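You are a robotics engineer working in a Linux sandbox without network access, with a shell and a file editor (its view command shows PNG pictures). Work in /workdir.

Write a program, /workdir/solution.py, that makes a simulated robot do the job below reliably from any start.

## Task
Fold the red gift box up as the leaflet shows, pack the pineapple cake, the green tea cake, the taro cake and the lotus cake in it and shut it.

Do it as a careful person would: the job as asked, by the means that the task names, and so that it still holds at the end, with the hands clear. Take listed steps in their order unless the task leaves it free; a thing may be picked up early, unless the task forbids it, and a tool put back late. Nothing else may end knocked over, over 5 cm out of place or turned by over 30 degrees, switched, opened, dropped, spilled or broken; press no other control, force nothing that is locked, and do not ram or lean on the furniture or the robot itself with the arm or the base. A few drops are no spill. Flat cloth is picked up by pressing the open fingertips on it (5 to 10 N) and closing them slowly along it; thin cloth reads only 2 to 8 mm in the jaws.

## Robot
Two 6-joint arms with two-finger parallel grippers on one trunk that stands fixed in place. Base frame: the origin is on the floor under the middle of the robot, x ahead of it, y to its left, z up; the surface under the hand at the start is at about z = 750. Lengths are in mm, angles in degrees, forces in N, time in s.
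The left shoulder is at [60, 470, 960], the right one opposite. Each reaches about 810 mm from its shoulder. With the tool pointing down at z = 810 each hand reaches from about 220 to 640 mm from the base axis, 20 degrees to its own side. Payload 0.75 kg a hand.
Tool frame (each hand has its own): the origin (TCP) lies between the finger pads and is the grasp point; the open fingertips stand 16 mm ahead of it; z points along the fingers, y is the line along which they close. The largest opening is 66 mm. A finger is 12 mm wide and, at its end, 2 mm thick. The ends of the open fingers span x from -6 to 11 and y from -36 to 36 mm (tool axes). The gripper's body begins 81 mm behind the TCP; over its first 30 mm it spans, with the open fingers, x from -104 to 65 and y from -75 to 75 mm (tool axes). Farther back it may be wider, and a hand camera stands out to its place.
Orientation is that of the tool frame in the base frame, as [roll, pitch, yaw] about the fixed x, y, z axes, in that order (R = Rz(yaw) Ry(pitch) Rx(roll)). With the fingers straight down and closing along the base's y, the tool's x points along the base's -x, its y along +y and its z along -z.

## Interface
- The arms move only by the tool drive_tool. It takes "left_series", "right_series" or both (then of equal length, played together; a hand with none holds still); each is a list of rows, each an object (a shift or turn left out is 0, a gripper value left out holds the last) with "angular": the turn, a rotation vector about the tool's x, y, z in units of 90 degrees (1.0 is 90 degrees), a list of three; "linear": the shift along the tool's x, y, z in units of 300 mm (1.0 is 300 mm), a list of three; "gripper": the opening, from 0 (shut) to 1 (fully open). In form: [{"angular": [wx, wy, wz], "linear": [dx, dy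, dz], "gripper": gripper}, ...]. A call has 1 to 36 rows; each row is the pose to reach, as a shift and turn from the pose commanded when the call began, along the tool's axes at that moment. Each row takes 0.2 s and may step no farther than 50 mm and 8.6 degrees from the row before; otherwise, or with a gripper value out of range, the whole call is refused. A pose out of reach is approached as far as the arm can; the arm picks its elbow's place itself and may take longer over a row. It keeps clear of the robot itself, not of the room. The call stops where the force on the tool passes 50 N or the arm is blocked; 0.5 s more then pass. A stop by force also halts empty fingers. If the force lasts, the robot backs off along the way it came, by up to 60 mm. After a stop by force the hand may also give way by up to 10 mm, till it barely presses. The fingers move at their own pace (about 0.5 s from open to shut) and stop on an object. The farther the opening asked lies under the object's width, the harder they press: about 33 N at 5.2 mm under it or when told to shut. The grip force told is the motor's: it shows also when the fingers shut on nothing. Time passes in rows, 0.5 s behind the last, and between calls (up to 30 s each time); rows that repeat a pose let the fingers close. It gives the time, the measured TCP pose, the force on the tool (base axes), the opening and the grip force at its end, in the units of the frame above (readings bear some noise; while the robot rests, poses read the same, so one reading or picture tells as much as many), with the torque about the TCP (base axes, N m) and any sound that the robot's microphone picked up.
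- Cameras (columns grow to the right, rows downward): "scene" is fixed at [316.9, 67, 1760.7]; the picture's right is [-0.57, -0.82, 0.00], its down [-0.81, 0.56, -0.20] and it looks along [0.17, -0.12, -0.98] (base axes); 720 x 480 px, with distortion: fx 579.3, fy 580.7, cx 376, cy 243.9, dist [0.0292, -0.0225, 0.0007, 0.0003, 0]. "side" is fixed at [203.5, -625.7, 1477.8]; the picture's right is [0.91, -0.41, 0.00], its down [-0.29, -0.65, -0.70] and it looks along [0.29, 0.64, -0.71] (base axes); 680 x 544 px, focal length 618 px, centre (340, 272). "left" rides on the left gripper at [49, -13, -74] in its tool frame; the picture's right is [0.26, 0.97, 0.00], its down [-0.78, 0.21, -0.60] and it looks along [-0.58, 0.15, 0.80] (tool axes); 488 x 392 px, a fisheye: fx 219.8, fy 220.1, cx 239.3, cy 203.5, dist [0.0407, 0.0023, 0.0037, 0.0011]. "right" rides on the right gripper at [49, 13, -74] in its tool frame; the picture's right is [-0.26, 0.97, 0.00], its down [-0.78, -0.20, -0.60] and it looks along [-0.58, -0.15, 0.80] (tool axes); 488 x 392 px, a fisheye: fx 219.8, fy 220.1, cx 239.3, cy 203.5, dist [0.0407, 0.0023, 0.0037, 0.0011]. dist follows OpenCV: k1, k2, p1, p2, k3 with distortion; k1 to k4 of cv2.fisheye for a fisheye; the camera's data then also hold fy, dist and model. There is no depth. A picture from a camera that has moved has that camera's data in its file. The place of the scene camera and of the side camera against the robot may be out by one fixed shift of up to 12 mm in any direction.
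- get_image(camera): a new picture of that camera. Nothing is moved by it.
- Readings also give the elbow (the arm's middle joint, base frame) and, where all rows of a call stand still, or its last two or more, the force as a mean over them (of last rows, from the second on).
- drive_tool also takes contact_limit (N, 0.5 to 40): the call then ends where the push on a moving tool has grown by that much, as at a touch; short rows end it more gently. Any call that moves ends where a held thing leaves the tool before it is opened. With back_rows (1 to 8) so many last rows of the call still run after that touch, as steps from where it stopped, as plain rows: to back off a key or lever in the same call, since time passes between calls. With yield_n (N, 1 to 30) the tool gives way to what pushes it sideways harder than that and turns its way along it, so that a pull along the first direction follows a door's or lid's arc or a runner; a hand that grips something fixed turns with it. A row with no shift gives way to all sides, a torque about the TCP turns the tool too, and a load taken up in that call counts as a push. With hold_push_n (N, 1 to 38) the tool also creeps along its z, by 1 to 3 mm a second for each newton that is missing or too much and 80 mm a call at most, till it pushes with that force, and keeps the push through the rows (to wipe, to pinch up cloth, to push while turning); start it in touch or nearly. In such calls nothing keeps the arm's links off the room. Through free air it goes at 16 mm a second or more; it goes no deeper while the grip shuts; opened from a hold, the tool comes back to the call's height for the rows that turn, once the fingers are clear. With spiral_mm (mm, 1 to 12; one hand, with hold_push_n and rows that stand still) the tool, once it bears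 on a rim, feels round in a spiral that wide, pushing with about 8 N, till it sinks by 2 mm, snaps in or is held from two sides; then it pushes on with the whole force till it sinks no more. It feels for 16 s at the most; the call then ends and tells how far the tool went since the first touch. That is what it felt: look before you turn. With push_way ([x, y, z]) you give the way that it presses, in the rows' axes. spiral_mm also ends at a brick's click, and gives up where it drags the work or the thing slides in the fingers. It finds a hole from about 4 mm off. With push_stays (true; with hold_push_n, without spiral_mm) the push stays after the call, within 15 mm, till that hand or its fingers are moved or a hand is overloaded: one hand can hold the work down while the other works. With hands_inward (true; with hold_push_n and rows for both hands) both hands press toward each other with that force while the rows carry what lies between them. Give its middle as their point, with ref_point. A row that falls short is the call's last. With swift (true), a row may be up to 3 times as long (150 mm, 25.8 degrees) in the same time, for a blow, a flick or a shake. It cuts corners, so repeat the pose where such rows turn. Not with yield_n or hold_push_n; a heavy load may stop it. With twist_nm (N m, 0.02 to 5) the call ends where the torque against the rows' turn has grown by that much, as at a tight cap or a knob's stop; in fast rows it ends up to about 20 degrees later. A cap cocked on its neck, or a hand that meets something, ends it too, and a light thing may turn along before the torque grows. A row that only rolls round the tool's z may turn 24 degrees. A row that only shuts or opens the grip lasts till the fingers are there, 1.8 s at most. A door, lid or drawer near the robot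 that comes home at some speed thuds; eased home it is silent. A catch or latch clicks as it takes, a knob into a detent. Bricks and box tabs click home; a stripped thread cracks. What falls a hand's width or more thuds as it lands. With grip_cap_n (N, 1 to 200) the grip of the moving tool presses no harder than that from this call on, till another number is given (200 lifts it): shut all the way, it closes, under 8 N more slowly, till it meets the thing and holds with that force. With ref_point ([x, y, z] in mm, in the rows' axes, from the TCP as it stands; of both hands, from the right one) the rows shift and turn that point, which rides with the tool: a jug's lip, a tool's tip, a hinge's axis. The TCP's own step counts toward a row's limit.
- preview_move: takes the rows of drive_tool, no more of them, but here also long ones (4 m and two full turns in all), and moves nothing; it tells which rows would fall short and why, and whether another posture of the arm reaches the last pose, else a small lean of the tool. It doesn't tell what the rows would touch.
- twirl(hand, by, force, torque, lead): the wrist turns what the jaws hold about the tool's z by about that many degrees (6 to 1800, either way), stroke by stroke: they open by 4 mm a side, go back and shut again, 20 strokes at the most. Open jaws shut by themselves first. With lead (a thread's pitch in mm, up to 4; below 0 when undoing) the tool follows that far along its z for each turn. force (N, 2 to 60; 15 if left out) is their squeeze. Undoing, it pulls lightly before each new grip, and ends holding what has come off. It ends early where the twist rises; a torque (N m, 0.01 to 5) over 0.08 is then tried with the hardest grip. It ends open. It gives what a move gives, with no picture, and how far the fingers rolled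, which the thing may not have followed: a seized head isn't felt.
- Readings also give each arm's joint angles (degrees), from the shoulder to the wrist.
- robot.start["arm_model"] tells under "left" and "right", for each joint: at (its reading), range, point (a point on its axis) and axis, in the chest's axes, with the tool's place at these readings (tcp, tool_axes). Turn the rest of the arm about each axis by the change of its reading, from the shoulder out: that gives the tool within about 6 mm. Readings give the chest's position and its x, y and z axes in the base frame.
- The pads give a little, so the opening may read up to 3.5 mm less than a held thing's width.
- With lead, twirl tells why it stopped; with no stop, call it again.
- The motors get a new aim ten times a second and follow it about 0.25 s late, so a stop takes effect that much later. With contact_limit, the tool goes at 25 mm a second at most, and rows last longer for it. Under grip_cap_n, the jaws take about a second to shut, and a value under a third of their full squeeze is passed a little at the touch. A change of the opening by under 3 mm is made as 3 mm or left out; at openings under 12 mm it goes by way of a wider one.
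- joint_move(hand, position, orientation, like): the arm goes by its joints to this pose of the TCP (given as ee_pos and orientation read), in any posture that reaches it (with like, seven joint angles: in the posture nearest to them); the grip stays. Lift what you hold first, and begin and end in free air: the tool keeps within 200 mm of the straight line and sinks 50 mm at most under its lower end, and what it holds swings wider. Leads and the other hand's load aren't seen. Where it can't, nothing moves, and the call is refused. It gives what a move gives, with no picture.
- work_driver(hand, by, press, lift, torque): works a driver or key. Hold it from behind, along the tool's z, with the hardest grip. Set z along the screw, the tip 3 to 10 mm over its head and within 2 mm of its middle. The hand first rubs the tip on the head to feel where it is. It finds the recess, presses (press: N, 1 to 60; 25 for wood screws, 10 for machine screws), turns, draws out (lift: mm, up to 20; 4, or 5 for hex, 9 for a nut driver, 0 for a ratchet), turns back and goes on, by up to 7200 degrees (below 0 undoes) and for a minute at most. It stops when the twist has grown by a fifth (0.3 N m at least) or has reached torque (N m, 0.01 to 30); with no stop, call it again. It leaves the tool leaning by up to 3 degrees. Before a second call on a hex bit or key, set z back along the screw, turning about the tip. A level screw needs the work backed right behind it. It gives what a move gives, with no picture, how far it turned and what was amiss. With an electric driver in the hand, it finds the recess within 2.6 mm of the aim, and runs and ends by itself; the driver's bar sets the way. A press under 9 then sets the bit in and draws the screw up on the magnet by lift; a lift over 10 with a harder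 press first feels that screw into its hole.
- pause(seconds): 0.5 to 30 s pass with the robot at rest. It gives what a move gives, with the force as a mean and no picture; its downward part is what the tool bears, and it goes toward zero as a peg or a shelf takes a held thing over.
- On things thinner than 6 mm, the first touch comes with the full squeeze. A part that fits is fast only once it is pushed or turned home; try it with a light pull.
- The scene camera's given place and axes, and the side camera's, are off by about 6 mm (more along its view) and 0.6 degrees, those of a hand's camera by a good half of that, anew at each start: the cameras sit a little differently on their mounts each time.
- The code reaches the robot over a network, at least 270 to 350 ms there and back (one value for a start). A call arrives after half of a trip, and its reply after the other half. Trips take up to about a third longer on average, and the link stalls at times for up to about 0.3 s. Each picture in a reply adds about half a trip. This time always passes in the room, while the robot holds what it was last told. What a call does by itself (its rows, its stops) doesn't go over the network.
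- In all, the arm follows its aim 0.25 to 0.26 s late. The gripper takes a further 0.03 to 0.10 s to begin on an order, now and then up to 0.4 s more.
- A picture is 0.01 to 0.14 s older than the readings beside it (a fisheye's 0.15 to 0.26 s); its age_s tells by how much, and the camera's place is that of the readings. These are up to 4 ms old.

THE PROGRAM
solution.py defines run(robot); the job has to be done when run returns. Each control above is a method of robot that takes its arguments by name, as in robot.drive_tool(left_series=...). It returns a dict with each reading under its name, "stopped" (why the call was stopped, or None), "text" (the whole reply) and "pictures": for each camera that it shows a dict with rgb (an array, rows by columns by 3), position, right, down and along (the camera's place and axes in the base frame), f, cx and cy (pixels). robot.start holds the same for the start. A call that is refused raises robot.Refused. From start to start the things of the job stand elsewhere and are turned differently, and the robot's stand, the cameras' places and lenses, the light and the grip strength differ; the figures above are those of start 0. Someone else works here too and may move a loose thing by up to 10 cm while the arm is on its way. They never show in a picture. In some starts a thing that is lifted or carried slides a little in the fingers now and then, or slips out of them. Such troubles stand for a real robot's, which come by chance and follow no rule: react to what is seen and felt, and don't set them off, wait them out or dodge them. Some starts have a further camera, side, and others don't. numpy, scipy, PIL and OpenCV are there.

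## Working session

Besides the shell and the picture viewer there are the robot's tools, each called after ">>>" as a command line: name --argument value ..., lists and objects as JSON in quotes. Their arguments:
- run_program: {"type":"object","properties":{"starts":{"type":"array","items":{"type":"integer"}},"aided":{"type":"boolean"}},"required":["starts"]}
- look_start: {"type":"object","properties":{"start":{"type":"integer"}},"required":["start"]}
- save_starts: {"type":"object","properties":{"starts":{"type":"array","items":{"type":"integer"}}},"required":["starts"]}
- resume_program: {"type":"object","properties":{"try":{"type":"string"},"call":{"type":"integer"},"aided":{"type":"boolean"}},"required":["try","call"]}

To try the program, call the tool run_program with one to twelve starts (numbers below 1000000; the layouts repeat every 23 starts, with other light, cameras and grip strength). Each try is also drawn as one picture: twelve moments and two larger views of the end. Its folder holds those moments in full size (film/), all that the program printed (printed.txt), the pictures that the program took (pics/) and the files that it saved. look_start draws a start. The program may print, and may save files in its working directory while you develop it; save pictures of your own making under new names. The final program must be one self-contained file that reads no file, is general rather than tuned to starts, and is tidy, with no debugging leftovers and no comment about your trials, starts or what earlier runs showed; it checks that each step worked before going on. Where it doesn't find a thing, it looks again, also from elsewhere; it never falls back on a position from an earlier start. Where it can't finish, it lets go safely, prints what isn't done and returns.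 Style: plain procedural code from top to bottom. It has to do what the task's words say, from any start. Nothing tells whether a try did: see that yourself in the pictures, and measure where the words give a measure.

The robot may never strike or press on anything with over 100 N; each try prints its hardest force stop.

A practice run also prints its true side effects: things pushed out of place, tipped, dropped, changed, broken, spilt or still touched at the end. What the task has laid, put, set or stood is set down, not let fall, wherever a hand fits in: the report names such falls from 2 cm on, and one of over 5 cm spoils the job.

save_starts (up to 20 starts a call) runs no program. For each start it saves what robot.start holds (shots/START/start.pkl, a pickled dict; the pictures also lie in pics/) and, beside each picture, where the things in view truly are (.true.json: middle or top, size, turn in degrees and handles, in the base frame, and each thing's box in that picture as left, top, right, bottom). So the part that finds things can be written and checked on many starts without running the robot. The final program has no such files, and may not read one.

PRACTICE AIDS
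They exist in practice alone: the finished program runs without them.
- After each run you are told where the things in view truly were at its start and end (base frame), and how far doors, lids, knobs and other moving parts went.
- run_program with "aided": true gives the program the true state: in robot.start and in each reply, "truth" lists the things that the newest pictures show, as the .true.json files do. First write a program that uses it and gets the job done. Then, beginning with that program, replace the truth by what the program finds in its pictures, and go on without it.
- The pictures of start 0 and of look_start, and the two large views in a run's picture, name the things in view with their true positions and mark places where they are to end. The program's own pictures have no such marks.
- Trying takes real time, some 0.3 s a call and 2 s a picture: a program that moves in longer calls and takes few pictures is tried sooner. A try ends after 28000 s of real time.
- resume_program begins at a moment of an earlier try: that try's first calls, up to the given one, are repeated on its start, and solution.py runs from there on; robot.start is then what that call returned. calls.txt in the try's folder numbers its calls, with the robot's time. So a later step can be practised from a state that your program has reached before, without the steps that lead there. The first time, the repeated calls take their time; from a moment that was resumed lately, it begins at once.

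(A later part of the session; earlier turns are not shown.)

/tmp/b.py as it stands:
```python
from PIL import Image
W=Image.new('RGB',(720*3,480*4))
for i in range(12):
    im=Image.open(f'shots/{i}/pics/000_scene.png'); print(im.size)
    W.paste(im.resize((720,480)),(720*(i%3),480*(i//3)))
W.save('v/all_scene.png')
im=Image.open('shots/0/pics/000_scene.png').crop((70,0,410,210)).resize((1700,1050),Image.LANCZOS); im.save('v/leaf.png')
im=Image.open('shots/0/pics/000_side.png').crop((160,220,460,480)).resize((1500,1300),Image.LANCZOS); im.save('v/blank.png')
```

>>> resume_program --try "194_start1064" --call 109

```text
start 1064: the program ran to its end; ended at 399 s after 105 calls; force stops 0; side effects: none; picture: runs/200_start1064/film.png
truly, at the start (base frame, mm): red gift box middle [400.0, -163.0, 755.0], turned -56.0 degrees; pineapple cake middle [513.0, 206.0, 764.0], turned 11.0 degrees; red gift box inside top [403.0, -161.0, 756.0], turned -56.0 degrees; green tea cake middle [588.0, 127.0, 764.0], turned -1.0 degrees; taro cake middle [369.0, -386.0, 764.0], turned -53.0 degrees; lotus cake middle [606.0, -351.0, 764.0], turned 29.0 degrees; red gift box right front ear middle [395.0, -297.0, 755.0], turned to -0.0 degrees (shut 90.0, open 0.0); red gift box right outer wall middle [464.0, -258.0, 755.0], turned to -0.0 degrees (shut 90.0, open 0.0); red gift box right wall top middle [481.0, -283.0, 755.0], turned to 0.0 degrees (shut 90.0, open 0.0); red gift box front wall middle [333.0, -208.0, 755.0], turned to 0.0 degrees (shut 90.0, open 0.0); red gift box right inner wall middle [497.0, -307.0, 755.0], turned to 0.0 degrees (shut 90.0, open 0.0); red gift box left inner wall middle [302.0, -19.0, 755.0], turned to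 0.0 degrees (shut 90.0, open 0.0); red gift box left wall top middle [318.0, -43.0, 755.0], turned to 0.0 degrees (shut 90.0, open 0.0); red gift box left back ear middle [404.0, -29.0, 755.0], turned to 0.0 degrees (shut 90.0, open 0.0); red gift box left outer wall middle [335.0, -68.0, 755.0], turned to -0.0 degrees (shut 90.0, open 0.0); red gift box left lid wing middle [479.0, 6.0, 755.0], turned to 0.0 degrees (shut 90.0, open 0.0)
truly, at the end (base frame, mm): red gift box middle [359.0, -48.0, 755.0], turned 1.0 degrees; pineapple cake middle [336.0, 400.0, 764.0], turned 10.0 degrees; red gift box inside top [359.0, -44.0, 757.0], turned 1.0 degrees; green tea cake middle [475.0, 340.0, 764.0], turned 29.0 degrees; taro cake middle [340.0, -415.0, 764.0], turned -53.0 degrees; lotus cake middle [606.0, -351.0, 764.0], turned 29.0 degrees; red gift box lid middle [358.0, 112.0, 755.0], turned to 0.0 degrees (shut 90.0, open 0.0); red gift box tuck flap middle [357.0, 187.0, 755.0], turned to -0.0 degrees (shut 90.0, open 0.0); red gift box front wall middle [360.0, -128.0, 755.0], turned to 0.0 degrees (shut 90.0, open 0.0); red gift box left lid wing middle [261.0, 112.0, 755.0], turned to 0.0 degrees (shut 90.0, open 0.0); red gift box left front ear middle [252.0, -128.0, 755.0], turned to -0.0 degrees (shut 90.0, open 0.0); red gift box back wall middle [358.0, 33.0, 755.0], turned to -0.0 degrees (shut 90.0, open 0.0); red gift box right lid wing middle [454.0, 114.0, 755.0], turned to 0.0 degrees (shut 90.0, open 0.0); red gift box left back ear middle [250.0, 30.0, 755.0], turned to 0.0 degrees (shut 90.0, open 0.0); red gift box right front ear middle [469.0, -126.0, 755.0], turned to 0.2 degrees (shut 90.0, open 0.0); red gift box right back ear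 middle [467.0, 33.0, 755.0], turned to 0.0 degrees (shut 90.0, open 0.0)
truly, parts that move: red gift box right front ear turns from 90 (shut) to 0 (open) degrees: -0 at the start, -0 to 0.2 on the way, 0.2 at the end; red gift box right outer wall turns from 90 (shut) to 0 (open) degrees: -0 at the start, -0 to -0 on the way, 0 at the end; red gift box right wall top turns from 90 (shut) to 0 (open) degrees: 0 at the start, 0 to 0.2 on the way, 0.2 at the end; red gift box front wall turns from 90 (shut) to 0 (open) degrees: 0 at the start, 0 to 0 on the way, 0 at the end; red gift box right inner wall turns from 90 (shut) to 0 (open) degrees: 0 at the start, 0 to 0 on the way, 0 at the end; red gift box left inner wall turns from 90 (shut) to 0 (open) degrees: 0 at the start, 0 to 0 on the way, 0 at the end; red gift box left wall top turns from 90 (shut) to 0 (open) degrees: 0 at the start, 0 to 0 on the way, -0 at the end; red gift box left back ear turns from 90 (shut) to 0 (open) degrees: 0 at the start, 0 to 0 on the way, 0 at the end
```

```bash
cd /workdir/dev && grep -v "^#\|^   !" ../runs/200_start1064/log.txt | cut -c1-170; cat k.py c.py; sed -n '60,200p' b.py
```

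```text
194_start1064/109
look 0.85 (0s) box [ 404.2 -165.5  753.2] -56.1 moved [ 0.1 -0.1  0. ] 
>> 114 drag_blank
TROUBLE stopped in row 3 (right hand): the force on the tool changed by as much as was asked; the commanded pose now lies on the row's line, as far along as the tool got 
look 0.85 (0s) box [ 404.2 -165.4  753.2] -56.0 moved [-0.1  0.   0. ] 
>> 135 push_blank
TROUBLE stopped in row 17 (right hand): the force on the tool changed by as much as was asked; the commanded pose now lies on the row's line, as far along as the tool got
look 0.84 (0s) box [ 410.  -143.3  753.2] -43.2 moved [-15.1  17.2  12.8] 
>> 154 push_blank
TROUBLE stopped in row 5 (right hand): the force on the tool changed by as much as was asked; the commanded pose now lies on the row's line, as far along as the tool got 
look 0.85 (0s) box [ 409.9 -143.3  753.2] -43.3 moved [-0.1 -0.  -0. ] 
>> 173 push_blank
TROUBLE stopped in row 25 (right hand): the force on the tool changed by as much as was asked; the commanded pose now lies on the row's line, as far along as the tool got
look 0.84 (0s) box [ 406.9 -106.5  753.2] -21.2 moved [-27.4  24.7  22.1] 
>> 192 push_blank
look 0.85 (0s) box [374.8 -43.1 753.2] -15.6 moved [-1.1 -2.5 -0.4] 
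>> 203 push_blank
look 0.86 (0s) box [364.  -49.7 753.2] 0.5 moved [  0.9 -14.7   0.4] 
CHECKPOINT end call 214
import contextlib
import itertools
import operator
import re

import numpy as np
import cv2
from scipy.optimize import least_squares
from scipy.spatial.transform import Rotation as Rot

HANDS = ("left", "right")
SIDE = {"left": 1.0, "right": -1.0}
UPPER, FORE, WRIST = np.hypot(60.0, 300.0), 300.0, 199.7
BEND = np.arctan2(60.0, 300.0)
FIRST = operator.itemgetter(0)


def unit(v):
    v = np.asarray(v, float)
    return v / np.linalg.norm(v)


def turn(axis, angle):
    """Homogeneous turn by angle (radians) about axis 0, 1 or 2."""
    i, j = (axis + 1) % 3, (axis + 2) % 3
    T = np.eye(4)
    T[i, i] = T[j, j] = np.cos(angle)
    T[j, i] = np.sin(angle)
    T[i, j] = -T[j, i]
    return T


def shift(x, y, z):
    T = np.eye(4)
    T[:3, 3] = x, y, z
    return T


def pose(R, p):
    T = np.eye(4)
    T[:3, :3], T[:3, 3] = R, p
    return T


def twist(v):
    return pose(cv2.Rodrigues(np.array(v[3:6], float))[0], v[:3])


def untwist(T):
    return np.r_[T[:3, 3], Rot.from_matrix(T[:3, :3]).as_rotvec()]


def inv(T):
    return pose(T[:3, :3].T, -T[:3, :3].T @ T[:3, 3])


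def apply(T, P):
    return np.asarray(P, float) @ T[:3, :3].T + T[:3, 3]


def links(hand, q):
    """Frames after each of the six joints, then the tool frame."""
    s = SIDE[hand]
    out = [shift(60, 470 * s, 959.9) @ turn(2, -s * q[0])]
    out.append(out[-1] @ turn(1, q[1]))
    out.append(out[-1] @ shift(60, 0, 300) @ turn(1, q[2]))
    out.append(out[-1] @ turn(2, -s * q[3]))
    out.append(out[-1] @ shift(0, 0, FORE) @ turn(1, q[4]))
    out.append(out[-1] @ turn(2, -s * q[5]))
    out.append(out[-1] @ shift(0, 0, WRIST))
    return out


def solve_joints(hand, T):
    """Joint angles for a tool pose, elbow up and wrist bent down; None if out of reach."""
    s = SIDE[hand]
    w = apply(T, [0, 0, -WRIST]) - [60, 470 * s, 959.9]
    d = np.linalg.norm(w)
    if d > UPPER + FORE - 0.5:
        return None
    q0 = -s * np.arctan2(w[1], w[0])
    q1 = np.arctan2(np.hypot(w[0], w[1]), w[2]) - np.arccos((UPPER ** 2 + d * d - FORE ** 2) / (2 * UPPER * d)) - BEND
    q2 = np.arccos((d * d - UPPER ** 2 - FORE ** 2) / (2 * UPPER * FORE)) + BEND
    M = (turn(2, -s * q0) @ turn(1, q1 + q2))[:3, :3].T @ T[:3, :3]
    return np.array([q0, q1, q2, -s * np.arctan2(M[1, 2], M[0, 2]), np.arccos(np.clip(M[2, 2], -1, 1)),
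                     -s * np.arctan2(M[2, 1], -M[2, 0])])


def read_pose(reply, hand):
    return pose(Rot.from_euler("xyz", reply[hand + "_orientation"], degrees=True).as_matrix(), reply[hand + "_ee_pos"])


def read_joints(reply, hand):
    return np.radians(np.delete(reply[hand + "_joint angles"], 2))


def camera_pose(pic):
    R = Rot.from_matrix(np.c_[pic["right"], pic["down"], pic["along"]]).as_matrix()
    return pose(R, pic["position"])


def project(pic, P):
    """Pixels of points given in the camera's own axes."""
    x, y, z = P[..., 0], P[..., 1], P[..., 2]
    k = pic.get("dist")
    if pic.get("model") == "fisheye":
        r = np.hypot(x, y) + 1e-9
        t = np.arctan2(r, z)
        g = t * np.polyval([k[3], k[2], k[1], k[0], 1], t * t) / r
        a, b = x * g, y * g
    else:
        z = np.maximum(z, 1.0)
        a, b = x / z, y / z
        if k is not None:
            r2 = np.minimum(a * a + b * b, 1.5)
            g = np.polyval([k[4], k[1], k[0], 1], r2)
            a, b = (a * g + 2 * k[2] * a * b + k[3] * (r2 + 2 * a * a),
                    b * g + k[2] * (r2 + 2 * b * b) + 2 * k[3] * a * b)
    return np.stack([pic["cx"] + pic["f"] * a, pic["cy"] + pic.get("fy", pic["f"]) * b], -1)


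# ---------------------------------------------------------------- seeing

def snap(name):
    """A new picture, with the camera's corrected pose."""
    pic = dict(STATE["robot"].get_image(camera=name)["pictures"][name], name=name)
    pic["pose"] = tip_pose(name) @ ARM[name]["mount"] if name in HANDS else STATE["fixed"][name]
    return pic


def level(x, y, z, yaw):
    return shift(x, y, z) @ turn(2, yaw)


def from_above(pic, image, z, cell):
    """The image laid out on the level plane z: rows along x from 0, columns along y from -750."""
    X, Y = np.meshgrid(np.arange(0, 900, cell), np.arange(-750, 750, cell), indexing="ij")
    at = project(pic, apply(inv(pic["pose"]), np.stack([X, Y, np.full(X.shape, z)], -1))).astype(np.float32)
    return cv2.remap(image, at[..., 0], at[..., 1], cv2.INTER_LINEAR)


def search_blank(pic, z):
    """Rough pose of the flat blank in a picture, and the share of it that is seen red."""
    red, even = redness(pic)
    card = np.where(red > 0.22, 1.0, np.where(even[..., 1] > 0.6, -1.0, 0.0)).astype(np.float32)
    plan = from_above(pic, card, z + CARD, 4.0)
    best = (-np.inf, None)
    for yaw in np.radians(np.arange(0, 360, 3)):
        shape = np.zeros((151, 151), np.float32)
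        for panel in PANELS.values():
            corners = np.array(panel[4]) @ turn(2, yaw)[:2, :2].T / 4 + 75
            cv2.fillPoly(shape, [np.round(corners[:, ::-1] * 8).astype(np.int32)], 1, shift=3)
        score = cv2.filter2D(plan, -1, 2 * shape - cv2.dilate(shape, np.ones((7, 7))), borderType=cv2.BORDER_CONSTANT)
        i, j = np.unravel_index(np.argmax(score), score.shape)
        if score[i, j] / shape.sum() > best[0]:
            best = (score[i, j] / shape.sum(), level(4.0 * i, 4.0 * j - 750, z, yaw))
    return best


def fit_view(pic, view, reaches):
    """Pose of the flat blank in the camera's axes, and how firmly the picture fixes it; None if it doesn't fit."""
    for reach in reaches:
        _, P, pixels, normals, _ = silhouette(pic, view, FLAT)
        gap = find_edges(pic, pixels, normals, reach) if len(P) else np.zeros(0)
        seen = np.isfinite(gap)
        if seen.sum() < 50:
            return None
        P, normals, goal = P[seen], normals[seen], (pixels + normals * gap[:, None])[seen]
        for _ in range(4):
            misses = [np.sum((project(pic, apply(view @ twist(v), P)) - goal) * normals, 1)
                      for v in np.vstack([np.zeros(6), 1e-4 * np.eye(6)])]
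            J = (np.array(misses[1:]) - misses[0]).T / 1e-4
            weight = 1 / (1 + (5 * misses[0] / reach) ** 2)
            firmness = J.T @ (J * weight[:, None]) + np.diag([0.01] * 3 + [100] * 3)
            view = view @ twist(-np.linalg.solve(firmness, J.T @ (weight * misses[0])))
    return (view, firmness) if np.median(np.abs(misses[0])) < 0.45 else None


def calibrate():
    """Fit joint offsets, camera mounts and the blank's places to all pictures of the flat blank."""
    views, places = STATE["views"], STATE["places"]
    rigid = np.r_[1, 1, 1, np.radians([1, 1, 1])]
    spreads = {"table": np.array([30.0])}
    for hand in HANDS:
        spreads[hand, "offsets"] = np.radians([1.5, 0.7, 1, 3, 3, 2])
        spreads[hand, "mount"] = rigid * [3, 3, 3, 0.5, 0.5, 0.3]
        spreads[hand, "base"] = rigid * [1.5, 1.5, 1.5, 0.25, 0.25, 0.1]
    spreads.update({name: rigid * [8, 8, 12, 0.7, 0.7, 0.7] for name in STATE["fixed"]})
    spreads.update({i: np.array([30, 30, 0.1]) for i in range(len(places))})
    cuts = np.cumsum([len(v) for v in spreads.values()])

    def unpack(x):
        return {key: part * spreads[key] for key, part in zip(spreads, np.split(x, cuts[:-1]))}

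    def place(p, i):
        return places[i] @ level(p[i][0], p[i][1], p["table"][0], p[i][2])

    def camera(p, pic):
        name = pic["name"]
        if name not in HANDS:
            return camera_pose(pic) @ twist(p[name])
        return (base(p, name) @ links(name, pic["q"] + p[name, "offsets"])[6] @ TIP @ twist(p[name, "mount"])
                @ ARM[name]["given_mount"])

    def base(p, hand):
        return shift(60, 470 * SIDE[hand], 900) @ twist(p[hand, "base"]) @ shift(-60, -470 * SIDE[hand], -900)

    def misfit(x, fits):
        p = unpack(x)
        return np.concatenate([x] + [root @ untwist(inv(view) @ inv(camera(p, pic)) @ place(p, pic["place"]))
                                     for pic, view, root in fits])

    x = np.zeros(cuts[-1])
    for wide in (True, False):
        fits, p = [], unpack(x)
        for pic in views:
            reaches = (36, 30, 24, 18, 12, 8, 5, 3) if wide and pic["name"] in HANDS else (10, 6, 3, 3)
            fit = fit_view(pic, inv(camera(p, pic)) @ place(p, pic["place"]), reaches)
            if fit:
                doubt = 0.3 * np.linalg.inv(fit[1]) + np.diag((rigid * [0.4, 0.4, 0.4, 0.08, 0.08, 0.08]) ** 2)
                fits.append((pic, fit[0], np.linalg.cholesky(np.linalg.inv(doubt)).T))
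        result = least_squares(misfit, x, args=(fits,), loss="soft_l1", f_scale=2.5, max_nfev=12)
        x = result.x
    p = unpack(x)
    for hand in HANDS:
        arm = ARM[hand]
        arm.update(base=base(p, hand), offsets=p[hand, "offsets"], mount=twist(p[hand, "mount"]) @ arm["given_mount"])
        arm["aim"] = tip_pose(hand, arm["wanted"])
    for pic in views:
        if pic["name"] not in HANDS:
            STATE["fixed"][pic["name"]] = camera(p, pic)
    places[:] = [place(p, i) for i in range(len(places))]
    STATE["box"] = places[-1]
    good = np.abs(result.fun[len(x):].reshape(-1, 6)).max(1) < 5
    return {name: sum(ok for ok, fit in zip(good, fits) if fit[0]["name"] == name) for name in HANDS + tuple(STATE["fixed"])}


LOOKS = [[-8, 45, 48, -14, 86, -72], [12, 27, 88, -41, 64, -56], [4, 13, 105, -52, 53, -17], [-5, 20, 90, -6, 72, -27],
         [0, 14, 113, 24, 30, 10], [0, 33, 72, 23, 81, 37], [-2, 40, 54, 27, 59, 112], [-14, 28, 93, 60, 35, 104]]


def survey():
    """Take pictures of the flat blank with every camera, and calibrate on them."""
    STATE.setdefault("places", []).append(STATE["box"])
    place = len(STATE["places"]) - 1
    STATE["views"] += [dict(snap(name), place=place) for name in STATE["fixed"]]
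    middle = apply(STATE["box"], [0, 35, 0])
    for hand in HANDS:
        waist = np.arctan2(470 - SIDE[hand] * middle[1], middle[0] - 60)
        for posture in LOOKS:
            rows = swing(hand, np.radians(posture) + [waist, 0, 0, 0, 0, 0], 66)
            send({hand: rows + rows[-1:] * 2})
            STATE["views"].append(dict(snap(hand), place=place, q=ARM[hand]["q"]))
        send({hand: swing(hand, HOME)})
    return calibrate()
            dense += [np.r_[a + (b - a) * i / n, 0] for i in range(n)]
            normals += [[d[1], -d[0], 0]] * n
        rims[name] = np.array(points), np.array(normals), np.array(dense)
    return rims


RIMS = make_rims()


def silhouette(pic, view, folds):
    """Rim points of the model that lie on its outline in the picture: panel, point, pixel, outward direction."""
    frames = panel_frames(folds)
    h, w = pic["rgb"].shape[:2]
    mask = np.zeros((h, w), np.uint8)
    names, points, pixels, normals = [], [], [], []
    for name, (P, N, dense) in RIMS.items():
        T = view @ frames[name]
        for z in (0, CARD / 2, CARD):
            cv2.fillPoly(mask, [np.round(project(pic, apply(T, dense + [0, 0, z])) * 8).astype(np.int32)], 1, shift=3)
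        low, high = project(pic, apply(T, P)), project(pic, apply(T, P + [0, 0, CARD]))
        along = project(pic, apply(T, P + np.cross([0, 0, 1], N))) - low
        n = np.c_[along[:, 1], -along[:, 0]] / (np.linalg.norm(along, axis=1)[:, None] + 1e-9)
        n *= np.sign(np.sum(n * (project(pic, apply(T, P + N)) - low), 1))[:, None]
        upper = np.sum((high - low) * n, 1) > 0
        names += [name] * len(P)
        points.append(P + np.outer(upper, [0, 0, CARD]))
        pixels.append(np.where(upper[:, None], high, low))
        normals.append(n)
    names, points, pixels, normals = np.array(names), np.vstack(points), np.vstack(pixels), np.vstack(normals)
    keep = np.all((pixels > 6) & (pixels < [w - 7, h - 7]), 1)
    for step in (2, 4):
        at = np.clip(np.round(pixels + step * normals).astype(int), 0, [w - 1, h - 1])
        keep &= mask[at[:, 1], at[:, 0]] == 0
    return names[keep], points[keep], pixels[keep], normals[keep], mask


def redness(pic):
    """How much of each pixel is red card (0 to 1), and its brightness against the table's."""
    if "red" not in pic:
        rgb = cv2.GaussianBlur(pic["rgb"].astype(np.float32), (0, 0), 0.7)
        low = rgb.min(2)
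        pale = rgb[(low > 0.55 * rgb.max(2)) & (low > 0.7 * np.percentile(low, 98))]
        rgb /= np.median(pale, 0) if len(pale) > 50 else 160.0
        rest = np.maximum(rgb[..., 1], 0.5 * (rgb[..., 1] + rgb[..., 2]))
        pic["even"] = rgb
        pic["red"] = (rgb[..., 0] - rest) / (rgb[..., 0] + rest + 0.15)
    return pic["red"], pic["even"]


def find_edges(pic, pixels, normals, reach):
    """For each outline point, how far outward the card really ends; NaN where that isn't seen."""
    red, even = redness(pic)
    steps = np.arange(-reach - 3, reach + 3.01, 0.5)
    at = (pixels[:, None] + steps[None, :, None] * normals[:, None]).astype(np.float32)
    r = cv2.remap(red, at[..., 0], at[..., 1], cv2.INTER_LINEAR)
    g = cv2.remap(even[..., 1], at[..., 0], at[..., 1], cv2.INTER_LINEAR)
    slope = g[:, 7:-5] - g[:, 5:-7]
    good = (r[:, 1:-11] > 0.2) & (r[:, 11:-1] < 0.14) & (g[:, 11:-1] > 0.55) & (slope > 0.04)
    good &= (slope >= g[:, 8:-4] - g[:, 6:-6]) & (slope >= g[:, 6:-6] - g[:, 4:-8])
    best = np.argmin(np.where(good, np.abs(steps[6:-6]) - 10 * slope, 1e3), 1)
    rows = np.arange(len(pixels))
    a, b, c = (g[rows, best + 7 + k] - g[rows, best + 5 + k] for k in (-1, 0, 1))
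    fine = 0.25 * (a - c) / np.minimum(a - 2 * b + c, -1e-6)
    return np.where(good[rows, best], steps[6:-6][best] + np.clip(fine, -0.5, 0.5), np.nan)
```

```bash
cd /workdir/dev; cat s.py p.py
```

```text
# ---------------------------------------------------------------- folding

def other(hand):
    return HANDS[hand == "left"]


def go(hand, T, grip=None):
    """Swing the hand through the air to a pose."""
    send({hand: swing(hand, joints_for(hand, T), grip)})


def touching(hand, point, tilt, box=None):
    """The fingertips at a point in the box's frame, with the hand leaning to its own side."""
    T = leaning(hand, apply(STATE["box"] if box is None else box, point), tilt)
    if T is None:
        raise Trouble("the box is out of reach")
    return T


def hold(hand, u, v, tilt=25):
    """Press the card onto the table with the shut fingertips."""
    T = touching(hand, [u, v, CARD + 1.5], tilt)
    go(hand, shift(0, 0, 80) @ T, 0)
    send({hand: route(hand, [shift(0, 0, 10) @ T]) + route(hand, [T], 25) + route(hand, [T], force=-23 * UP)})


def let_go(hand, height=80):
    send({hand: route(hand, [ARM[hand]["aim"]]) + route(hand, [shift(0, 0, height) @ ARM[hand]["aim"]])})


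def step_back(hand):
    if ARM[hand]["aim"][2, 3] < STATE["box"][2, 3] + 80:
        let_go(hand)
    send({hand: swing(hand, HOME, 66)})


def crease(name, along=0.0):
    """Frame on the table under a crease of the flat blank, with x toward the flap's free edge."""
    _, axis, sense, at, _ = PANELS[name]
    return STATE["box"] @ (level(at, along, 0, np.pi * (sense > 0)) if axis else level(along, at, 0, sense * np.pi / 2))


def beside(frame, x, z, tilt, grip=0):
    """The hand, leaning away from a crease by tilt, with the inner edge of its lower fingertip at x, z."""
    T = frame @ shift(x, 0, z) @ turn(1, np.radians(tilt)) @ shift(-grip / 2, 0, 0)
    return T @ pose(axes(-UP, [0, -np.sign(frame[0, 1]), 0]), np.zeros(3))


def pry(hand, frame, length, angle):
    """Lift a flap that lies flat: a fingertip presses on its cut edge and carries that round the crease.

    The other hand, which holds the box down, leans against that push."""
    def play(stops):
        send({hand: [(command_for(hand, beside(frame, x, z, 9, 66), force), 66) for x, z, force in stops],
              holder: [(command_for(holder, ARM[holder]["aim"], -0.75 * (force @ out) * out - 24 * UP), 0) for _, _, force in stops]})

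    out, push, holder = frame[:3, 0], 9 + 200 / length, other(hand)
    go(hand, beside(frame, length + 3, 60, 9, 66), 66)
    move(hand, beside(frame, length + 3, 8, 9, 66))
    settle(hand)
    move(hand, beside(frame, length + 3, -1.5, 9, 66), speed=20, force=-3 * UP)
    for depth in (0, 0.7, 1.4, 2):
        play(3 * [(length - depth, depth - 1.5, -push * out - 2 * UP)])
        if (tip_pose(hand) - beside(frame, length, 0, 9, 66))[:3, 3] @ out < 1:
            break
    stops = [(length - x, z, -push * out - press * UP) for x, z, press in np.linspace((depth, depth - 1.5, 2), (2, 3, 0), 8)]
    for a in np.radians(angle) * np.array([0.07, 0.13, 0.22, 0.33, 0.46, 0.6, 0.74, 0.88, 1, 1]):
        c, s, radius = np.cos(a), np.sin(a), length - np.interp(a, [0, 0.2, 0.5, 1.1], [2, 3.5, 3.5, 1])
        stops.append((radius * c, radius * s, -(push - 1) * (c * out + s * UP) + min(200, 1000 * a) / length * (c * UP - s * out)))
    play(stops + [((length + gap) * c, (length + gap) * s, 0 * UP) for gap in (7, 15)])
    let_go(hand, 40)


def push_over(frame, length, angle):
    """Where the shut fingertips keep a flap at an angle: under its edge at first, then on its face."""
    tilt = np.interp(angle, [30, 80], [45, 30])
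    a, t = np.radians(angle), np.radians(tilt)
    under = np.clip((100 - tilt - angle) / 30, 0, 1)
    x, z = np.array([np.cos(a), np.sin(a)]) * (length - 10 * (1 - under)) + 3 * np.array([np.sin(a), -0.6 * np.cos(a)])
    return beside(frame, x - 14 * under * np.sin(t) + 3 * under, max(2.5, z + CARD / 2 - 14 * under * np.cos(t)), tilt)


def scoop(hand, frame, length, start, end):
    """Get the fingertips under a flap that is off the table, push it up and over to an angle, and ease it back."""
    out, rows = frame[:3, 0], []
    T = shift(*(22 * out)) @ push_over(frame, length, start - 3)
    go(hand, shift(0, 0, 60) @ T, 0)
    move(hand, T)
    settle(hand, 2)
    for a in np.linspace(start, end, 22):
        push = np.interp(a, [30, 140, 170], [160, 220, 480]) / length * (np.cos(np.radians(a)) * UP - np.sin(np.radians(a)) * out)
        rows.append((command_for(hand, push_over(frame, length, a), push - np.interp(a, [30, 70], [200, 0]) / length * out), 0))
    send({hand: 2 * rows[:1] + rows + rows[-1:]})
    move(hand, *[push_over(frame, length, a) for a in np.linspace(end, 0.4 * end, 8)])
    move(hand, ARM[hand]["aim"] @ shift(0, 0, -60))


def pinching(name, point, way, **folds):
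    """The fingertips on either face of a panel at a point of it, having come from its edge along way."""
    T = STATE["box"] @ panel_frames({**STATE["folds"], **folds})[name] @ shift(*point, CARD / 2)
    z = T[:3, :2] @ way
    x = np.cross(T[:3, 2], z)
    return pose(axes(z, -x * np.sign(x[0])), T[:3, 3])


def press_back_wall(hand, s):
    """Work the back wall up and right over, with the lid as its lever."""
    def at(back, slope):
        return pinching("lid", (0, 183), (0, -1), back=back, lid=slope - back)

    back = STATE["folds"]["back"]
    slope = back + STATE["folds"]["lid"]
    T = at(back, max(slope, 38))
    outside, inside = (pose(T[:3, :3], pinching("lid", (0, v), (0, -1))[:3, 3]) for v in (285, 245))
    hold(other(hand), 40 * s, -14, 15)
    go(hand, shift(0, 0, 60) @ outside, 66)
    move(hand, outside, inside, T)
    move(hand, grip=0)
    path = [(back, max(slope, 38))] + [step for step in ((45, 55), (70, 55), (120, 48), (170, 62)) if back < step[0]]
    rows = []
    for a in np.linspace(back, 172, 23):
        push = np.interp(a, [0, 60, 140, 170], [2, 7, 8, 13]) * (np.cos(np.radians(a)) * UP - np.sin(np.radians(a)) * STATE["box"][:3, 1])
        rows.append((command_for(hand, at(a, np.interp(a, *zip(*path))), push), 0))
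    send({hand: rows + rows[-1:]})
    move(hand, *[at(a, np.interp(a, [90, 170], [40, 62])) for a in np.linspace(172, 90, 8)])
    move(hand, grip=66)
    move(hand, ARM[hand]["aim"] @ shift(0, 0, -110))
    let_go(other(hand))


def lift_front_wall(hand, s):
    """Press the raised lid down, which tips the rest of the light blank up; take the front wall there, and crease it."""
    presser, folds = other(hand), STATE["folds"]
    lids = [panel_frames({name: share * angle for name, angle in folds.items()})["lid"] for share in np.linspace(1.3, 0.15, 6)]
    path = [touching(presser, apply(lid, [0, 180, CARD]), 15) for lid in lids]
    arc = [pinching("front", (28 * s, -84), (0, 1), front=a) for a in np.linspace(35, 85, 6)]
    T = pose(arc[0][:3, :3], apply(STATE["box"], [28 * s, -76, 2.4 * (folds["back"] + folds["lid"])]))
    send({presser: swing(presser, joints_for(presser, shift(0, 0, 30) @ path[0]), 0), hand: swing(hand, joints_for(hand, T @ shift(0, 0, -80)), 66)})
    move(presser, *path, speed=40)
    move(hand, T)
    move(hand, grip=0)
    move(presser, *path[::-1], shift(0, 0, 60) @ path[0])
    move(hand, *arc, speed=60, force=-4 * UP)
    move(hand, *arc[::-1])
    release(hand)


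def raise_lid(hand):
    """Crease the lid so that it stays off the table."""
    hold(other(hand), 0, 75)
    if STATE["folds"]["lid"] < 4:
        pry(hand, crease("lid"), 151, 70)
    else:
        scoop(hand, crease("lid"), 151, STATE["folds"]["lid"], 75)
    let_go(other(hand))


def press_front_wall(hand, s):
    hold(other(hand), 28 * s, 22, 40)
    scoop(hand, crease("front", 28 * s), 53, STATE["folds"]["front"], 165)
    let_go(other(hand))


def turn_box(goal):
    """Take the box by its front wall, drawing that upright, and slide it round on the table to a pose."""
    start = STATE["box"] @ shift(0, -34 * np.cos(np.radians(STATE["folds"]["front"])), 0)
    angle = untwist(inv(start) @ goal)[5]
    path = [shift(*(t * (goal - start)[:3, 3])) @ start @ turn(2, t * angle) for t in np.linspace(0, 1, 13)]
    choices = []
    for hand, u, slant, flip in itertools.product(HANDS, (0, -30, 30), (0, -0.25, 0.25, -0.5, 0.5), (1, -1)):
        grasp = pose(axes([slant, 0.035, -1], [flip, 0, 0]), [u, -54.7, 21.5])
        if all(reachable(hand, T @ grasp @ shift(0, 0, z)) for T in path for z in (3, -70)):
            wrist = max(abs(joints_for(hand, T @ grasp)[5]) for T in path)
            choices.append((abs(u) / 60 + abs(slant) + wrist, hand, grasp))
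    if not choices:
        raise Trouble("the box can't be turned from here")
    hand, grasp = min(choices, key=FIRST)[1:]
    go(hand, start @ grasp @ shift(0, 0, -70), 36)
    move(hand, start @ grasp)
    move(hand, grip=0)
    slide_box(hand, grasp, path)
    release(hand)


def fold_ear(hand, name):
    """Sweep an ear of a standing wall inward with the fingertips, far enough that it stays square."""
    s, end = -PANELS[name][2], 1 if name[0] == "b" else -1
    toward = -STATE["box"][0, :3]

    def at(angle, radius=38):
        F = panel_frames({**STATE["folds"], name: angle})[name]
        p = apply(F, [s * (85 + radius), end * 69, -np.interp(angle, [0, 90], [8, 4])])
        lean = [-s * np.interp(angle, [30, 130], [0.8, 0.5]), end * np.interp(angle, [70, 150], [0, 0.35]), -1]
        return tool([p[0], p[1], 14], lean, toward), STATE["box"][:3, :3] @ F[:3, 2]

    start = STATE["folds"][name] - 25
    go(hand, at(start, 65)[0] @ shift(0, 0, -90), 0)
    move(hand, at(start, 65)[0], at(start)[0])
    rows = []
    for angle in np.linspace(start, 152, 24):
        T, push = at(angle)
        rows.append((command_for(hand, T, 2 * push), 0))
    send({hand: rows})
    move(hand, at(140)[0], at(120)[0], at(100)[0], shift(0, 0, 70) @ at(90)[0])
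    STATE["folds"][name] = 88


def rolling(hand, n, keys):
    """Commands that lead the inner fingertip over the inner wall. Keys: fold angles, place on it, tilt, opening and forces."""
    s = -PANELS["outer" + n][2]
    frame = crease("outer" + n, 20)
    rows = []
    for A, B in zip(keys, keys[1:]):
        for outer, top, inner, radius, off, tilt, grip, push, drag in np.linspace(A, B, 7)[1:]:
            F = panel_frames({**FLAT, "outer" + n: outer, "top" + n: top, "inner" + n: inner})["inner" + n]
            x, _, z = apply(inv(frame) @ STATE["box"] @ F, [s * (148 + radius), 0, -off])
            rows.append((command_for(hand, beside(frame, x, z, tilt, -grip), (STATE["box"] @ F)[:3, :3] @ [s * drag, 0, push]), grip))
    return rows


def raise_side(hand, n):
    """Get the shut fingertips well under a side's lifted end, and push the side up against the ears."""
    frame = crease("outer" + n, 20)
    go(hand, beside(frame, 125, 80, 45), 0)
    move(hand, beside(frame, 125, 18, 45))
    keys = 2 * [[STATE["folds"][name + n] for name in ("outer", "top", "inner")] + [45, 6, 45, 0, 0, 0]]
    keys += [[8, 6, 44, 26, 2, 45, 0, 2, 0], [45, 10, 46, 24, 2, 35, 0, 2, 0], [92, 12, 55, 28, 2, 20, 0, 2, 0],
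             [92, 15, 70, 32, 2, 20, 0, 2, 0], [40, 8, 30, 32, 8, 35, 0, 0, 0]]
    send({hand: rolling(hand, n, keys)})
    move(hand, ARM[hand]["aim"] @ shift(0, 0, -50))


def lift_side(hand, n):
    """Take a side whose inner wall stands steeply by that wall, and draw it up against the ears."""
    def at(*angles):
        return pinching("inner" + n, (176 * SIDE[hand], 20), (-SIDE[hand], 0), **dict(zip(names, angles)))

    names = [name + n for name in ("outer", "top", "inner")]
    outer, top, inner = (STATE["folds"][name] for name in names)
    start = np.array([outer, top, max(inner, 46 - outer - top)])
    go(hand, shift(0, 0, 40) @ at(*start) @ shift(0, 0, -50), 50)
    move(hand, at(*start) @ shift(0, 0, -40), at(*start))
    move(hand, grip=0)
    move(hand, *[at(*angles) for angles in np.linspace(start, (92, 0, 0), 10)], speed=60, force=2 * UP)
    move(hand, at(70, 0, 15), at(46, 0, 28), speed=60)
    release(hand, 50)


def roll_side(hand, n, held=True):
    """One finger rolls a side's inner wall over the ears while the other scoops its outer wall upright; then they squeeze."""
    outer = STATE["folds"]["outer" + n]
    go(hand, beside(crease("outer" + n, 20), 135, 80, 45), 44)
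    rows = rolling(hand, n, [
        [outer, 0, 90 - outer, 45, 65, 45, 44, 0, 0], [outer, 0, 90 - outer, 20, 35, 45, 44, 0, 0],
        [outer, 0, 90 - outer, 20, 2, 45, 44, 0, 0], [75, 5, 55, 12, 2, 52, 52, 2, 0], [88, 12, 62, 22, 2, 52, 50, 2, 1],
        [90, 15, 80, 32, 2, 30, 42, 2, 1], [90, 20, 110, 40, 1, 10, 40, 2, 0], [90, 40, 120, 40, 0, 5, 24, 2, 2],
        [90, 55, 120, 40, 0, 0, 12, 0, 2]])
    send({hand: rows[:11]})
    if not held:
        hold_ears(other(hand), "+-"[n == "+"])
    send({hand: rows[11:]})
    move(hand, grip=0)
    if not 7 < STATE["reply"][hand + "_grip_width"] < 24:
        raise Trouble("the side wall isn't in the fingers")
    STATE["folds"].update({name + n: 90 for name in ("outer", "top", "inner", "fear", "bear")})


def tip_side(hand, n, grasp, angle, press, **options):
    """Tip the jaws that squeeze a side wall: inward they draw its inner wall down, outward they lift it."""
    corner, a = crease("outer" + n) @ shift(0, 0, 54), np.radians(angle)
    T = corner @ turn(1, -a) @ shift(-22 * np.sin(a), 0, 0) @ inv(corner) @ STATE["box"] @ grasp
    move(hand, T if reachable(hand, T) else ARM[hand]["aim"], speed=25, force=-press * UP, **options)


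def way_round(hand, grasp, press):
    """Poses by which the hand can slide the box round till the other hand reaches a pose on it."""
    start, side, path = STATE["box"], SIDE[hand], []
    for angle in np.radians(range(0, 170, 8)):
        T = shift(min(1, angle) * (max(365, STATE["bench"][0, 3] - 30) - start[0, 3]), 0, 0) @ start @ turn(2, -side * angle)
        aside = next((y for y in range(0, 200, 5) if reachable(hand, shift(3, side * (y - 3), 3) @ T @ grasp)), 200)
        path.append(shift(0, side * aside, 0) @ T)
        if reachable(other(hand), shift(12, 12 * side, -6) @ path[-1] @ press):
            return path
    raise Trouble("the side wall can't be turned to the other hand")


def slide_box(hand, grasp, path):
    move(hand, *[shift(0, 0, 1) @ T @ grasp for T in path], speed=90)
    settle(hand, 2)
    STATE["box"] = path[-1]


def press_fold(hand, n, grasp):
    """Turn the squeezed side wall toward the other arm, which lays its fingers on the wall's top and presses it home."""
    press = pose(axes([-0.79 * SIDE[hand], 0.43, -0.43], -UP), [82 * SIDE[hand], -37, 67]) @ shift(0, 0, 10)
    presser, path = other(hand), way_round(hand, grasp, press)
    slide_box(hand, grasp, path)
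    tip_side(hand, n, grasp, 13, 6)
    T = STATE["box"] @ press
    aside = shift(0, 60 * SIDE[presser], 10) @ T @ shift(0, 0, -25)
    go(presser, aside, 0)
    move(presser, shift(0, 0, 10) @ T)
    settle(presser)
    for push, grip, squeeze, pull in ((15, 0, 14, 6), (28, 0, 10, 6), (30, 15, 10, 0), (36, 0, 200, 22), (38, 15, 200, 0), (40, 0, 200, 22)):
        if not STATE["heard"]:
            move(presser, T, speed=25, force=-push * UP)
< truncated lines 309-361 >
...125 * SIDE[hand], 0, 60], 40)), 0) for hand in HANDS})
    for stop in ((start, 100, 25, 0), (start, 90, 25, 0), (start, 90, 25, 7), (blend(start, goal, 0.5), 90, 25, 7), (goal, 90, 25, 7),
                 (goal, 92, 25, 0), (goal, 125, 45, 0)):
        send({hand: rows(hand, *stop) for hand in HANDS})
    STATE["box"] = goal


def hold_ears(hand, n):
    """Press a fingertip on the slope of each ear, which draws the ears' walls in till the ears meet the floor, and holds the box."""
    def at(share):
        goal = {"front": 96, "back": 96, "fear" + n: 93, "bear" + n: 93}
        frames = panel_frames({name: now + share * (goal.get(name, now) - now) for name, now in folds.items()})
        a, b = (apply(frames[ear + n], [121 * SIDE[hand], v, CARD / 2]) for ear, v in (("fear", -96.6), ("bear", 96.6)))
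        T = tool((a + b) / 2, np.cross(b - a, [1, 0, -0.18 * SIDE[hand]]), np.cross(UP, b - a) * SIDE[hand])
        return T, min(np.linalg.norm(b - a) - 4, 66)

    folds = STATE["folds"]
    folds.update({ear + n: min(folds[ear + n] - 2, 82) for ear in ("fear", "bear")})
    folds["front"] = folds["back"] = (folds["front"] + folds["back"]) / 2
    T, grip = at(0)
    go(hand, shift(0, 0, 50) @ T, grip)
    move(hand, shift(0, 0, 6) @ T)
    settle(hand)
    move(hand, T, speed=20, force=-3 * UP)
    push = -2.5 * SIDE[hand] * STATE["box"][:3, 0] - 14 * UP
    send({hand: [(command_for(hand, T, push), grip) for T, grip in map(at, np.r_[0, np.linspace(0, 1, 12), 1, 1])]})
    folds.update(front=87, back=87)


def spread_walls(hand):
    """Open the fingers on the floor, so that their backs ease out a wall that leans in under the side wall's top."""
    T = tool([38 * SIDE[hand], 0, CARD + 2], [-0.27 * SIDE[hand], 0, -1], -SIDE[hand] * AHEAD)
    let_go(hand, 22)
    move(hand, shift(0, 0, 58) @ T, shift(0, 0, 8) @ T, grip=24)
    settle(hand)
    move(hand, T, speed=25, force=-3 * UP)
    move(hand, force=-15 * UP)
    move(hand, grip=63, force=-15 * UP)
    move(hand, grip=24)


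def square_walls(hand, n):
    """One hand holds its side upright, which steadies the box and guides the ears there, while the other takes hold of the far ears."""
    def at(outer):
        return pinching("outer" + n, (131 * SIDE[hand], 0), (-SIDE[hand], 0), **{"outer" + n: outer})

    tips = at(STATE["folds"]["outer" + n])[:3, 3]
    edge = pinching("inner" + n, (199 * SIDE[hand], 0), (-SIDE[hand], 0))[:3, 3]
    T = pose(axes(tips - edge, -AHEAD), tips)
    go(hand, T @ shift(0, 0, -100), 50)
    move(hand, T)
    move(hand, grip=0)
    move(hand, at(70), at(80), at(86), speed=50, force=-5 * UP)
    hold_ears(other(hand), "+-"[n == "+"])
    move(hand, grip=44)
    move(hand, at(75) @ shift(0, 0, -20), T @ shift(0, 0, -85))


def release(hand, grip=30):
    move(hand, grip=grip)
    move(hand, ARM[hand]["aim"] @ shift(0, 0, -65), grip_cap_n=200)


# ---------------------------------------------------------------- the cakes

FACES = [(54.0, 33.0, 22.0), (54.0, 22.0, 33.0), (33.0, 22.0, 54.0)]


def patch(pic, frame, half):
    """Logarithm of the picture on a frame's xy plane, one cell a millimetre."""
    X, Y = np.mgrid[-half:half + 1, -half:half + 1]
    at = project(pic, apply(inv(pic["pose"]) @ frame, np.stack([X, Y, 0 * X], -1))).astype(np.float32)
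    return np.log(cv2.remap(redness(pic)[1], at[..., 0], at[..., 1], cv2.INTER_LINEAR, borderMode=cv2.BORDER_REPLICATE) + 0.1)


def fit_face(pic, xy, size, reach=22):
    """The best match of a carton's top face near a place: how sharply the colour changes all round it, and its pose."""
    a, b, half = int(size[0]), int(size[1]), reach + 32
    long, short = (a - 4) // 2 | 1, (b - 4) // 2 | 1

    def match(yaw):
        frame = level(*xy, STATE["box"][2, 3] + size[2], np.radians(yaw))
        image = cv2.GaussianBlur(patch(pic, frame, half), (0, 0), 0.8)
        image -= 0.8 * image.mean(2, keepdims=True)
        ends = np.linalg.norm(cv2.blur(np.gradient(image, axis=0), (short, 1)), axis=2)
        sides = np.linalg.norm(cv2.blur(np.gradient(image, axis=1), (1, long)), axis=2)
        edges = [np.roll(ends, (k, s * (short // 2)), (0, 1)) for k in (a // 2, a // 2 - a) for s in (1, -1)]
        edges += [np.roll(sides, (s * (long // 2), k), (0, 1)) for k in (b // 2, b // 2 - b) for s in (1, -1)]
        score = (8 / np.sum(1 / (np.array(edges) + 1e-6), 0))[32:-32, 32:-32]
        i, j = np.unravel_index(np.argmax(score), score.shape)
        return score[i, j], yaw, frame @ shift(i - reach + a % 2 / 2, j - reach + b % 2 / 2, 0)

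    yaw = max(map(match, range(0, 180, 5)), key=FIRST)[1]
    return max(map(match, range(yaw - 3, yaw + 4)), key=FIRST)[::2]


def tint(pic, top, size):
    """Colour of a top face against the table round it: red and blue over green, and brightness."""
    image = patch(pic, top, 55)
    a, b = int(size[0] / 2) - 3, int(size[1] / 2) - 3
    ring = np.vstack([image[0], image[-1], image[:, 0], image[:, -1]])
    table = np.median(ring[ring.min(1) >= np.median(ring.min(1))], 0)
    r, g, b = np.mean(image[55 - a:56 + a, 55 - b:56 + b], (0, 1)) - table
    return np.array([r - g, b - g, g])


TINTS = {"pineapple": (0.16, -0.92), "green tea": (-0.29, -0.38), "taro": (0.16, 0.33), "lotus": (0.06, -0.025)}


def check_cake(pic, name, xy, reach=22):
    """The named cake near a place in a picture: the sharpness of its edges, its top face and its size; None if it isn't there."""
    found = []
    for size in FACES:
        sharpness, top = fit_face(pic, xy, size, reach)
        colour = tint(pic, top, size)
        odd = np.log(complex(*colour[:2]) / complex(*TINTS[name]) + 1e-9)
        if sharpness > 0.006 and abs(odd.real) < 1.1 and abs(odd.imag) < 0.5 + 0.04 / np.hypot(*TINTS[name]) and colour[2] > -1.1:
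            found.append((sharpness * (1 if size == FACES[0] else 0.6), top, size))
    return max(found, key=FIRST, default=None)


def confirm_cake(pics, name, xy):
    """Like check_cake, for the fit that the other pictures bear out best, and with the sum of their sharpness."""
    fits = sorted(filter(None, (check_cake(pic, name, xy, 14) for pic in pics)), key=FIRST)
    backed = [(sum(sharpness for sharpness, T, faces in fits[:i] if faces == size and alike(T, top, 9)), top, size)
              for i, (_, top, size) in enumerate(fits)]
    return max(backed, key=FIRST, default=(0, None, None))


def alike(A, B, within):
    """Whether two poses of a cake's top face are nearly the same."""
    return np.linalg.norm((A - B)[:2, 3]) < within and abs(A[:2, 0] @ B[:2, 0]) > 0.975


def spot_cakes(pics):
    """For each cake, the places where the pictures agree on a blot of its tint, the likeliest first."""
    sums, count = dict.fromkeys(TINTS, 0), 0.3
    for pic in pics:
        red, even = (from_above(pic, image, STATE["box"][2, 3] + 18, 3.0) for image in redness(pic))
        seen = even.max(2) > 0.35
        card = cv2.dilate(cv2.erode(np.uint8(red > 0.2), np.ones((4, 4))), np.ones((11, 11))) > 0
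        chroma = np.log((even[..., ::2] + 0.1) / (even[..., 1:2] + 0.1)) * (seen & ~card)[..., None]
        table = [cv2.medianBlur(np.uint8(np.clip(128 + 400 * chroma[..., k], 0, 255)), 35) / 400 - 0.32 for k in (0, 1)]
        for name, colour in TINTS.items():
            share = (chroma[..., 0] - table[0] + 1j * (chroma[..., 1] - table[1])) / complex(*colour)
            blot = np.clip(share.real - min(0.7, 4 * np.hypot(*colour)) * np.abs(share.imag), -1, 1) * (seen & ~card) * np.where(np.abs(share) < 6, 1, -1)
            sums[name] += seen * (cv2.blur(blot, (11, 11)) - 2 * np.abs(cv2.blur(blot, (35, 35))))
        count += seen
    places = {}
    for name in TINTS:
        score = cv2.GaussianBlur(sums[name] / count, (0, 0), 1.5)
        peaks = np.argwhere((score == cv2.dilate(score, np.ones((21, 21)))) & (score > 0.1))
        spots = [3.0 * at - [0, 750] for at in sorted(peaks, key=lambda at: -score[tuple(at)])]
        places[name] = [xy for xy in spots if 200 < xy[0] < 760 and abs(xy[1]) < 650][:6]
    return places


def find_cakes(names):
    """Look the table over, from other places if need be, till the named cakes are found."""
    pics, missing = [], list(names)
    for waists, enough in (((35, 0), 0.025), ((-20, 55), 0.02), ((15, 70), 0.01)):
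        for waist in waists:
            for hands in ([HANDS] if waist < 40 else [HANDS[:1], HANDS[1:]]):
                rows = {hand: swing(hand, np.r_[np.radians(waist) * (hand in hands), HOME[1:]], 66) for hand in HANDS}
                send({hand: rows[hand] + rows[hand][-1:] for hand in HANDS})
                pics += [snap(name) for name in hands + tuple(STATE["fixed"])]
        places = spot_cakes(pics)
        for name in list(missing):
            support, *fit = max((confirm_cake(pics, name, xy) for xy in places[name]), key=FIRST, default=[0])
            if support > enough:
                STATE["cakes"][name] = fit
                missing.remove(name)
        if not missing:
            return pics
    raise Trouble("not found: " + ", ".join(missing))


def choose_grasp(top, packing):
    """The hand and the fingertips' pose on a cake, best on its ends; for packing upright and on its ends."""
    choices = []
    for hand in HANDS:
        for quarter in (1, 3) if packing else range(4):
            for tilt in (0,) if packing else (0, 15, -15, 30, -30, 40, -40):
                grasp = shift(0, 0, -5) @ turn(2, quarter * np.pi / 2) @ turn(1, np.radians(180 + tilt)) @ shift(0, 0, 5 if packing else 9)
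                T = top @ grasp
                way = [T, T @ shift(0, 0, -80)] + [shift(6, -6 * SIDE[hand], z) @ T for z in (0, 45)]
                if all(reachable(hand, P) for P in way) and apply(T, HAND_CORNERS[HAND_CORNERS[:, 2] < 0])[:, 2].min() > STATE["box"][2, 3] + 32:
                    q = joints_for(hand, T)
                    choices.append((abs(tilt) / 15 - 3 * (quarter % 2) + abs(q[5]) / 2 - SIDE[hand] * top[1, 3] / 100, hand, grasp))
    return min(choices, key=FIRST)[1:] if choices else None


def pick(name, packing):
    """Go over a cake, look at it from there, and take it gently; gives the hand and its grasp."""
    for _ in range(5):
        top, size = STATE["cakes"][name]
        choice = choose_grasp(top, packing)
        if choice is None:
            raise Trouble("the %s cake is out of reach" % name)
        hand, grasp = choice
        above = top @ grasp @ shift(0, 0, -80)
        send({hand: swing(hand, joints_for(hand, above), 58), other(hand): swing(other(hand), HOME)})
        settle(hand, 2)
        fit = check_cake(snap(hand), name, top[:2, 3])
        if fit is None:
            find_cakes([name])
            continue
        STATE["cakes"][name] = fit[1:]
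        seen = fit[1] @ turn(2, np.pi * (fit[1][:2, 0] @ top[:2, 0] < 0))
        if fit[2] == size and alike(seen, top, 12):
            break
    else:
        raise Trouble("the %s cake doesn't stay in its place" % name)
    move(hand, seen @ grasp @ shift(0, 0, -28), grip=64)
    settle(hand)
    move(hand, seen @ grasp, speed=40)
    settle(hand)
    move(hand, grip=0, grip_cap_n=1.5)
    STATE["carrying"] = hand, np.abs(grasp[:2, 1]) @ size[:2], shift(0, 0, 4) @ seen @ grasp
    move(hand, shift(0, 0, 34) @ seen @ grasp, speed=60)
    if not holding():
        raise Trouble("the %s cake isn't in the fingers" % name)
    return hand, grasp


def set_down(hand, T, grip):
    """Lower a cake to a pose and open as it arrives, so that the fingers never bear down on it."""
    move(hand, shift(0, 0, 26) @ T, speed=60)
    settle(hand)
    if not holding():
        raise Trouble("the cake has slipped out of the fingers")
    STATE["carrying"], low = None, shift(0, 0, 2.5) @ T
    send({hand: route(hand, [low], 24) + route(hand, [low], grip=grip)})


def clearance(xy):
    """How far a cake there keeps from the blank on its way, and from the hands as they work at its sides."""
    start, goal = ((T @ MIDDLE)[:2, 3] for T in (STATE["box"], STATE["bench"]))
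    from_blank = np.linalg.norm(np.linspace(start, goal, 12) - xy, axis=1) - np.linspace(265, 290, 12)
    return min(*from_blank, np.hypot(xy[0] + 20 - folding_place()[0, 3], abs(xy[1]) - 318) - 65)


def park(name):
    """Set a cake down on a free place beside the work, within easy reach."""
    hand, grasp = pick(name, False)
    start, size = ARM[hand]["aim"] @ inv(grasp), STATE["cakes"][name][1]
    others = [top[:2, 3] for key, (top, _) in STATE["cakes"].items() if key != name]
    spots = []
    for xy in map(np.array, itertools.product(range(320, 581, 20), SIDE[hand] * np.arange(260, 581, 20))):
        room = min(clearance(xy), *(np.linalg.norm(xy - p) - 75 for p in others), 30)
        if room > 8 and on_table(xy, 60):
            spots.append((abs(xy[0] - 345) + abs(xy[1]) - 10 * room, xy))
    for _, xy in sorted(spots, key=FIRST):
        for spin in np.radians([0, 30, -30, 60, -60, 90, -90, 120, -120]):
            path = [shift(*(t * (xy - start[:2, 3])), 0) @ start @ turn(2, t * spin) for t in np.linspace(0, 1, 9)]
            goal = shift(0, 0, -34) @ path[-1]
            if all(reachable(hand, T @ grasp) for T in path + [goal]) and reachable(hand, goal @ grasp @ shift(0, 0, -65)):
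                move(hand, *[T @ grasp for T in path], speed=140)
                set_down(hand, goal @ grasp, 66)
                STATE["cakes"][name] = goal, size
                return release(hand, 66)
    raise Trouble("there is no free place for the %s cake" % name)


def pack(name, u, v):
    """Set a cake down on the floor of the box."""
    if choose_grasp(STATE["cakes"][name][0], True) is None:
        park(name)
    hand = choose_grasp(STATE["cakes"][name][0], True)[0]
    goal = level(STATE["bench"][0, 3] + 10, 45 * SIDE[hand], STATE["box"][2, 3], np.pi / 2)
    if not reachable(hand, tool([u - 12 * SIDE[hand], v, 90], -UP, [0, 1, 0])):
        bring(goal)
        look()
    hand, grasp = pick(name, True)
    size = STATE["cakes"][name][1]
    goals = [STATE["box"] @ level(u, v, CARD + size[2], yaw) @ grasp for yaw in (0, np.pi)]
    goal = min(goals, key=lambda T: T[0, 0])
    over = shift(0, 0, 70) @ goal
    near = shift(0, SIDE[hand] * 190 - (goal - STATE["box"])[1, 3], 0)
    move(hand, *straight(hand, near @ shift(0, 0, 32) @ goal), near @ over, over, speed=140)
    settle(hand)
    set_down(hand, goal, size[0] + 7)
    STATE["cakes"][name] = goal @ inv(grasp), size
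    move(hand, shift(0, 0, 20) @ goal, speed=40)
    move(hand, over, near @ over, grip_cap_n=200)


def packed(u, v):
    """Whether both hands' cameras show a cake at that place in the box."""
    look()
    X, Y = np.mgrid[-20:21:4, -10:11:4]
    points = apply(STATE["box"], np.stack([X + u, Y + v, 0 * X + 23], -1))
    for pic in STATE["pics"][:2]:
        at = project(pic, apply(inv(pic["pose"]), points)).astype(np.float32)
        if np.mean(cv2.remap(redness(pic)[0], at[..., 0], at[..., 1], cv2.INTER_LINEAR) < 0.22) < 0.4:
            return False
    return True
```

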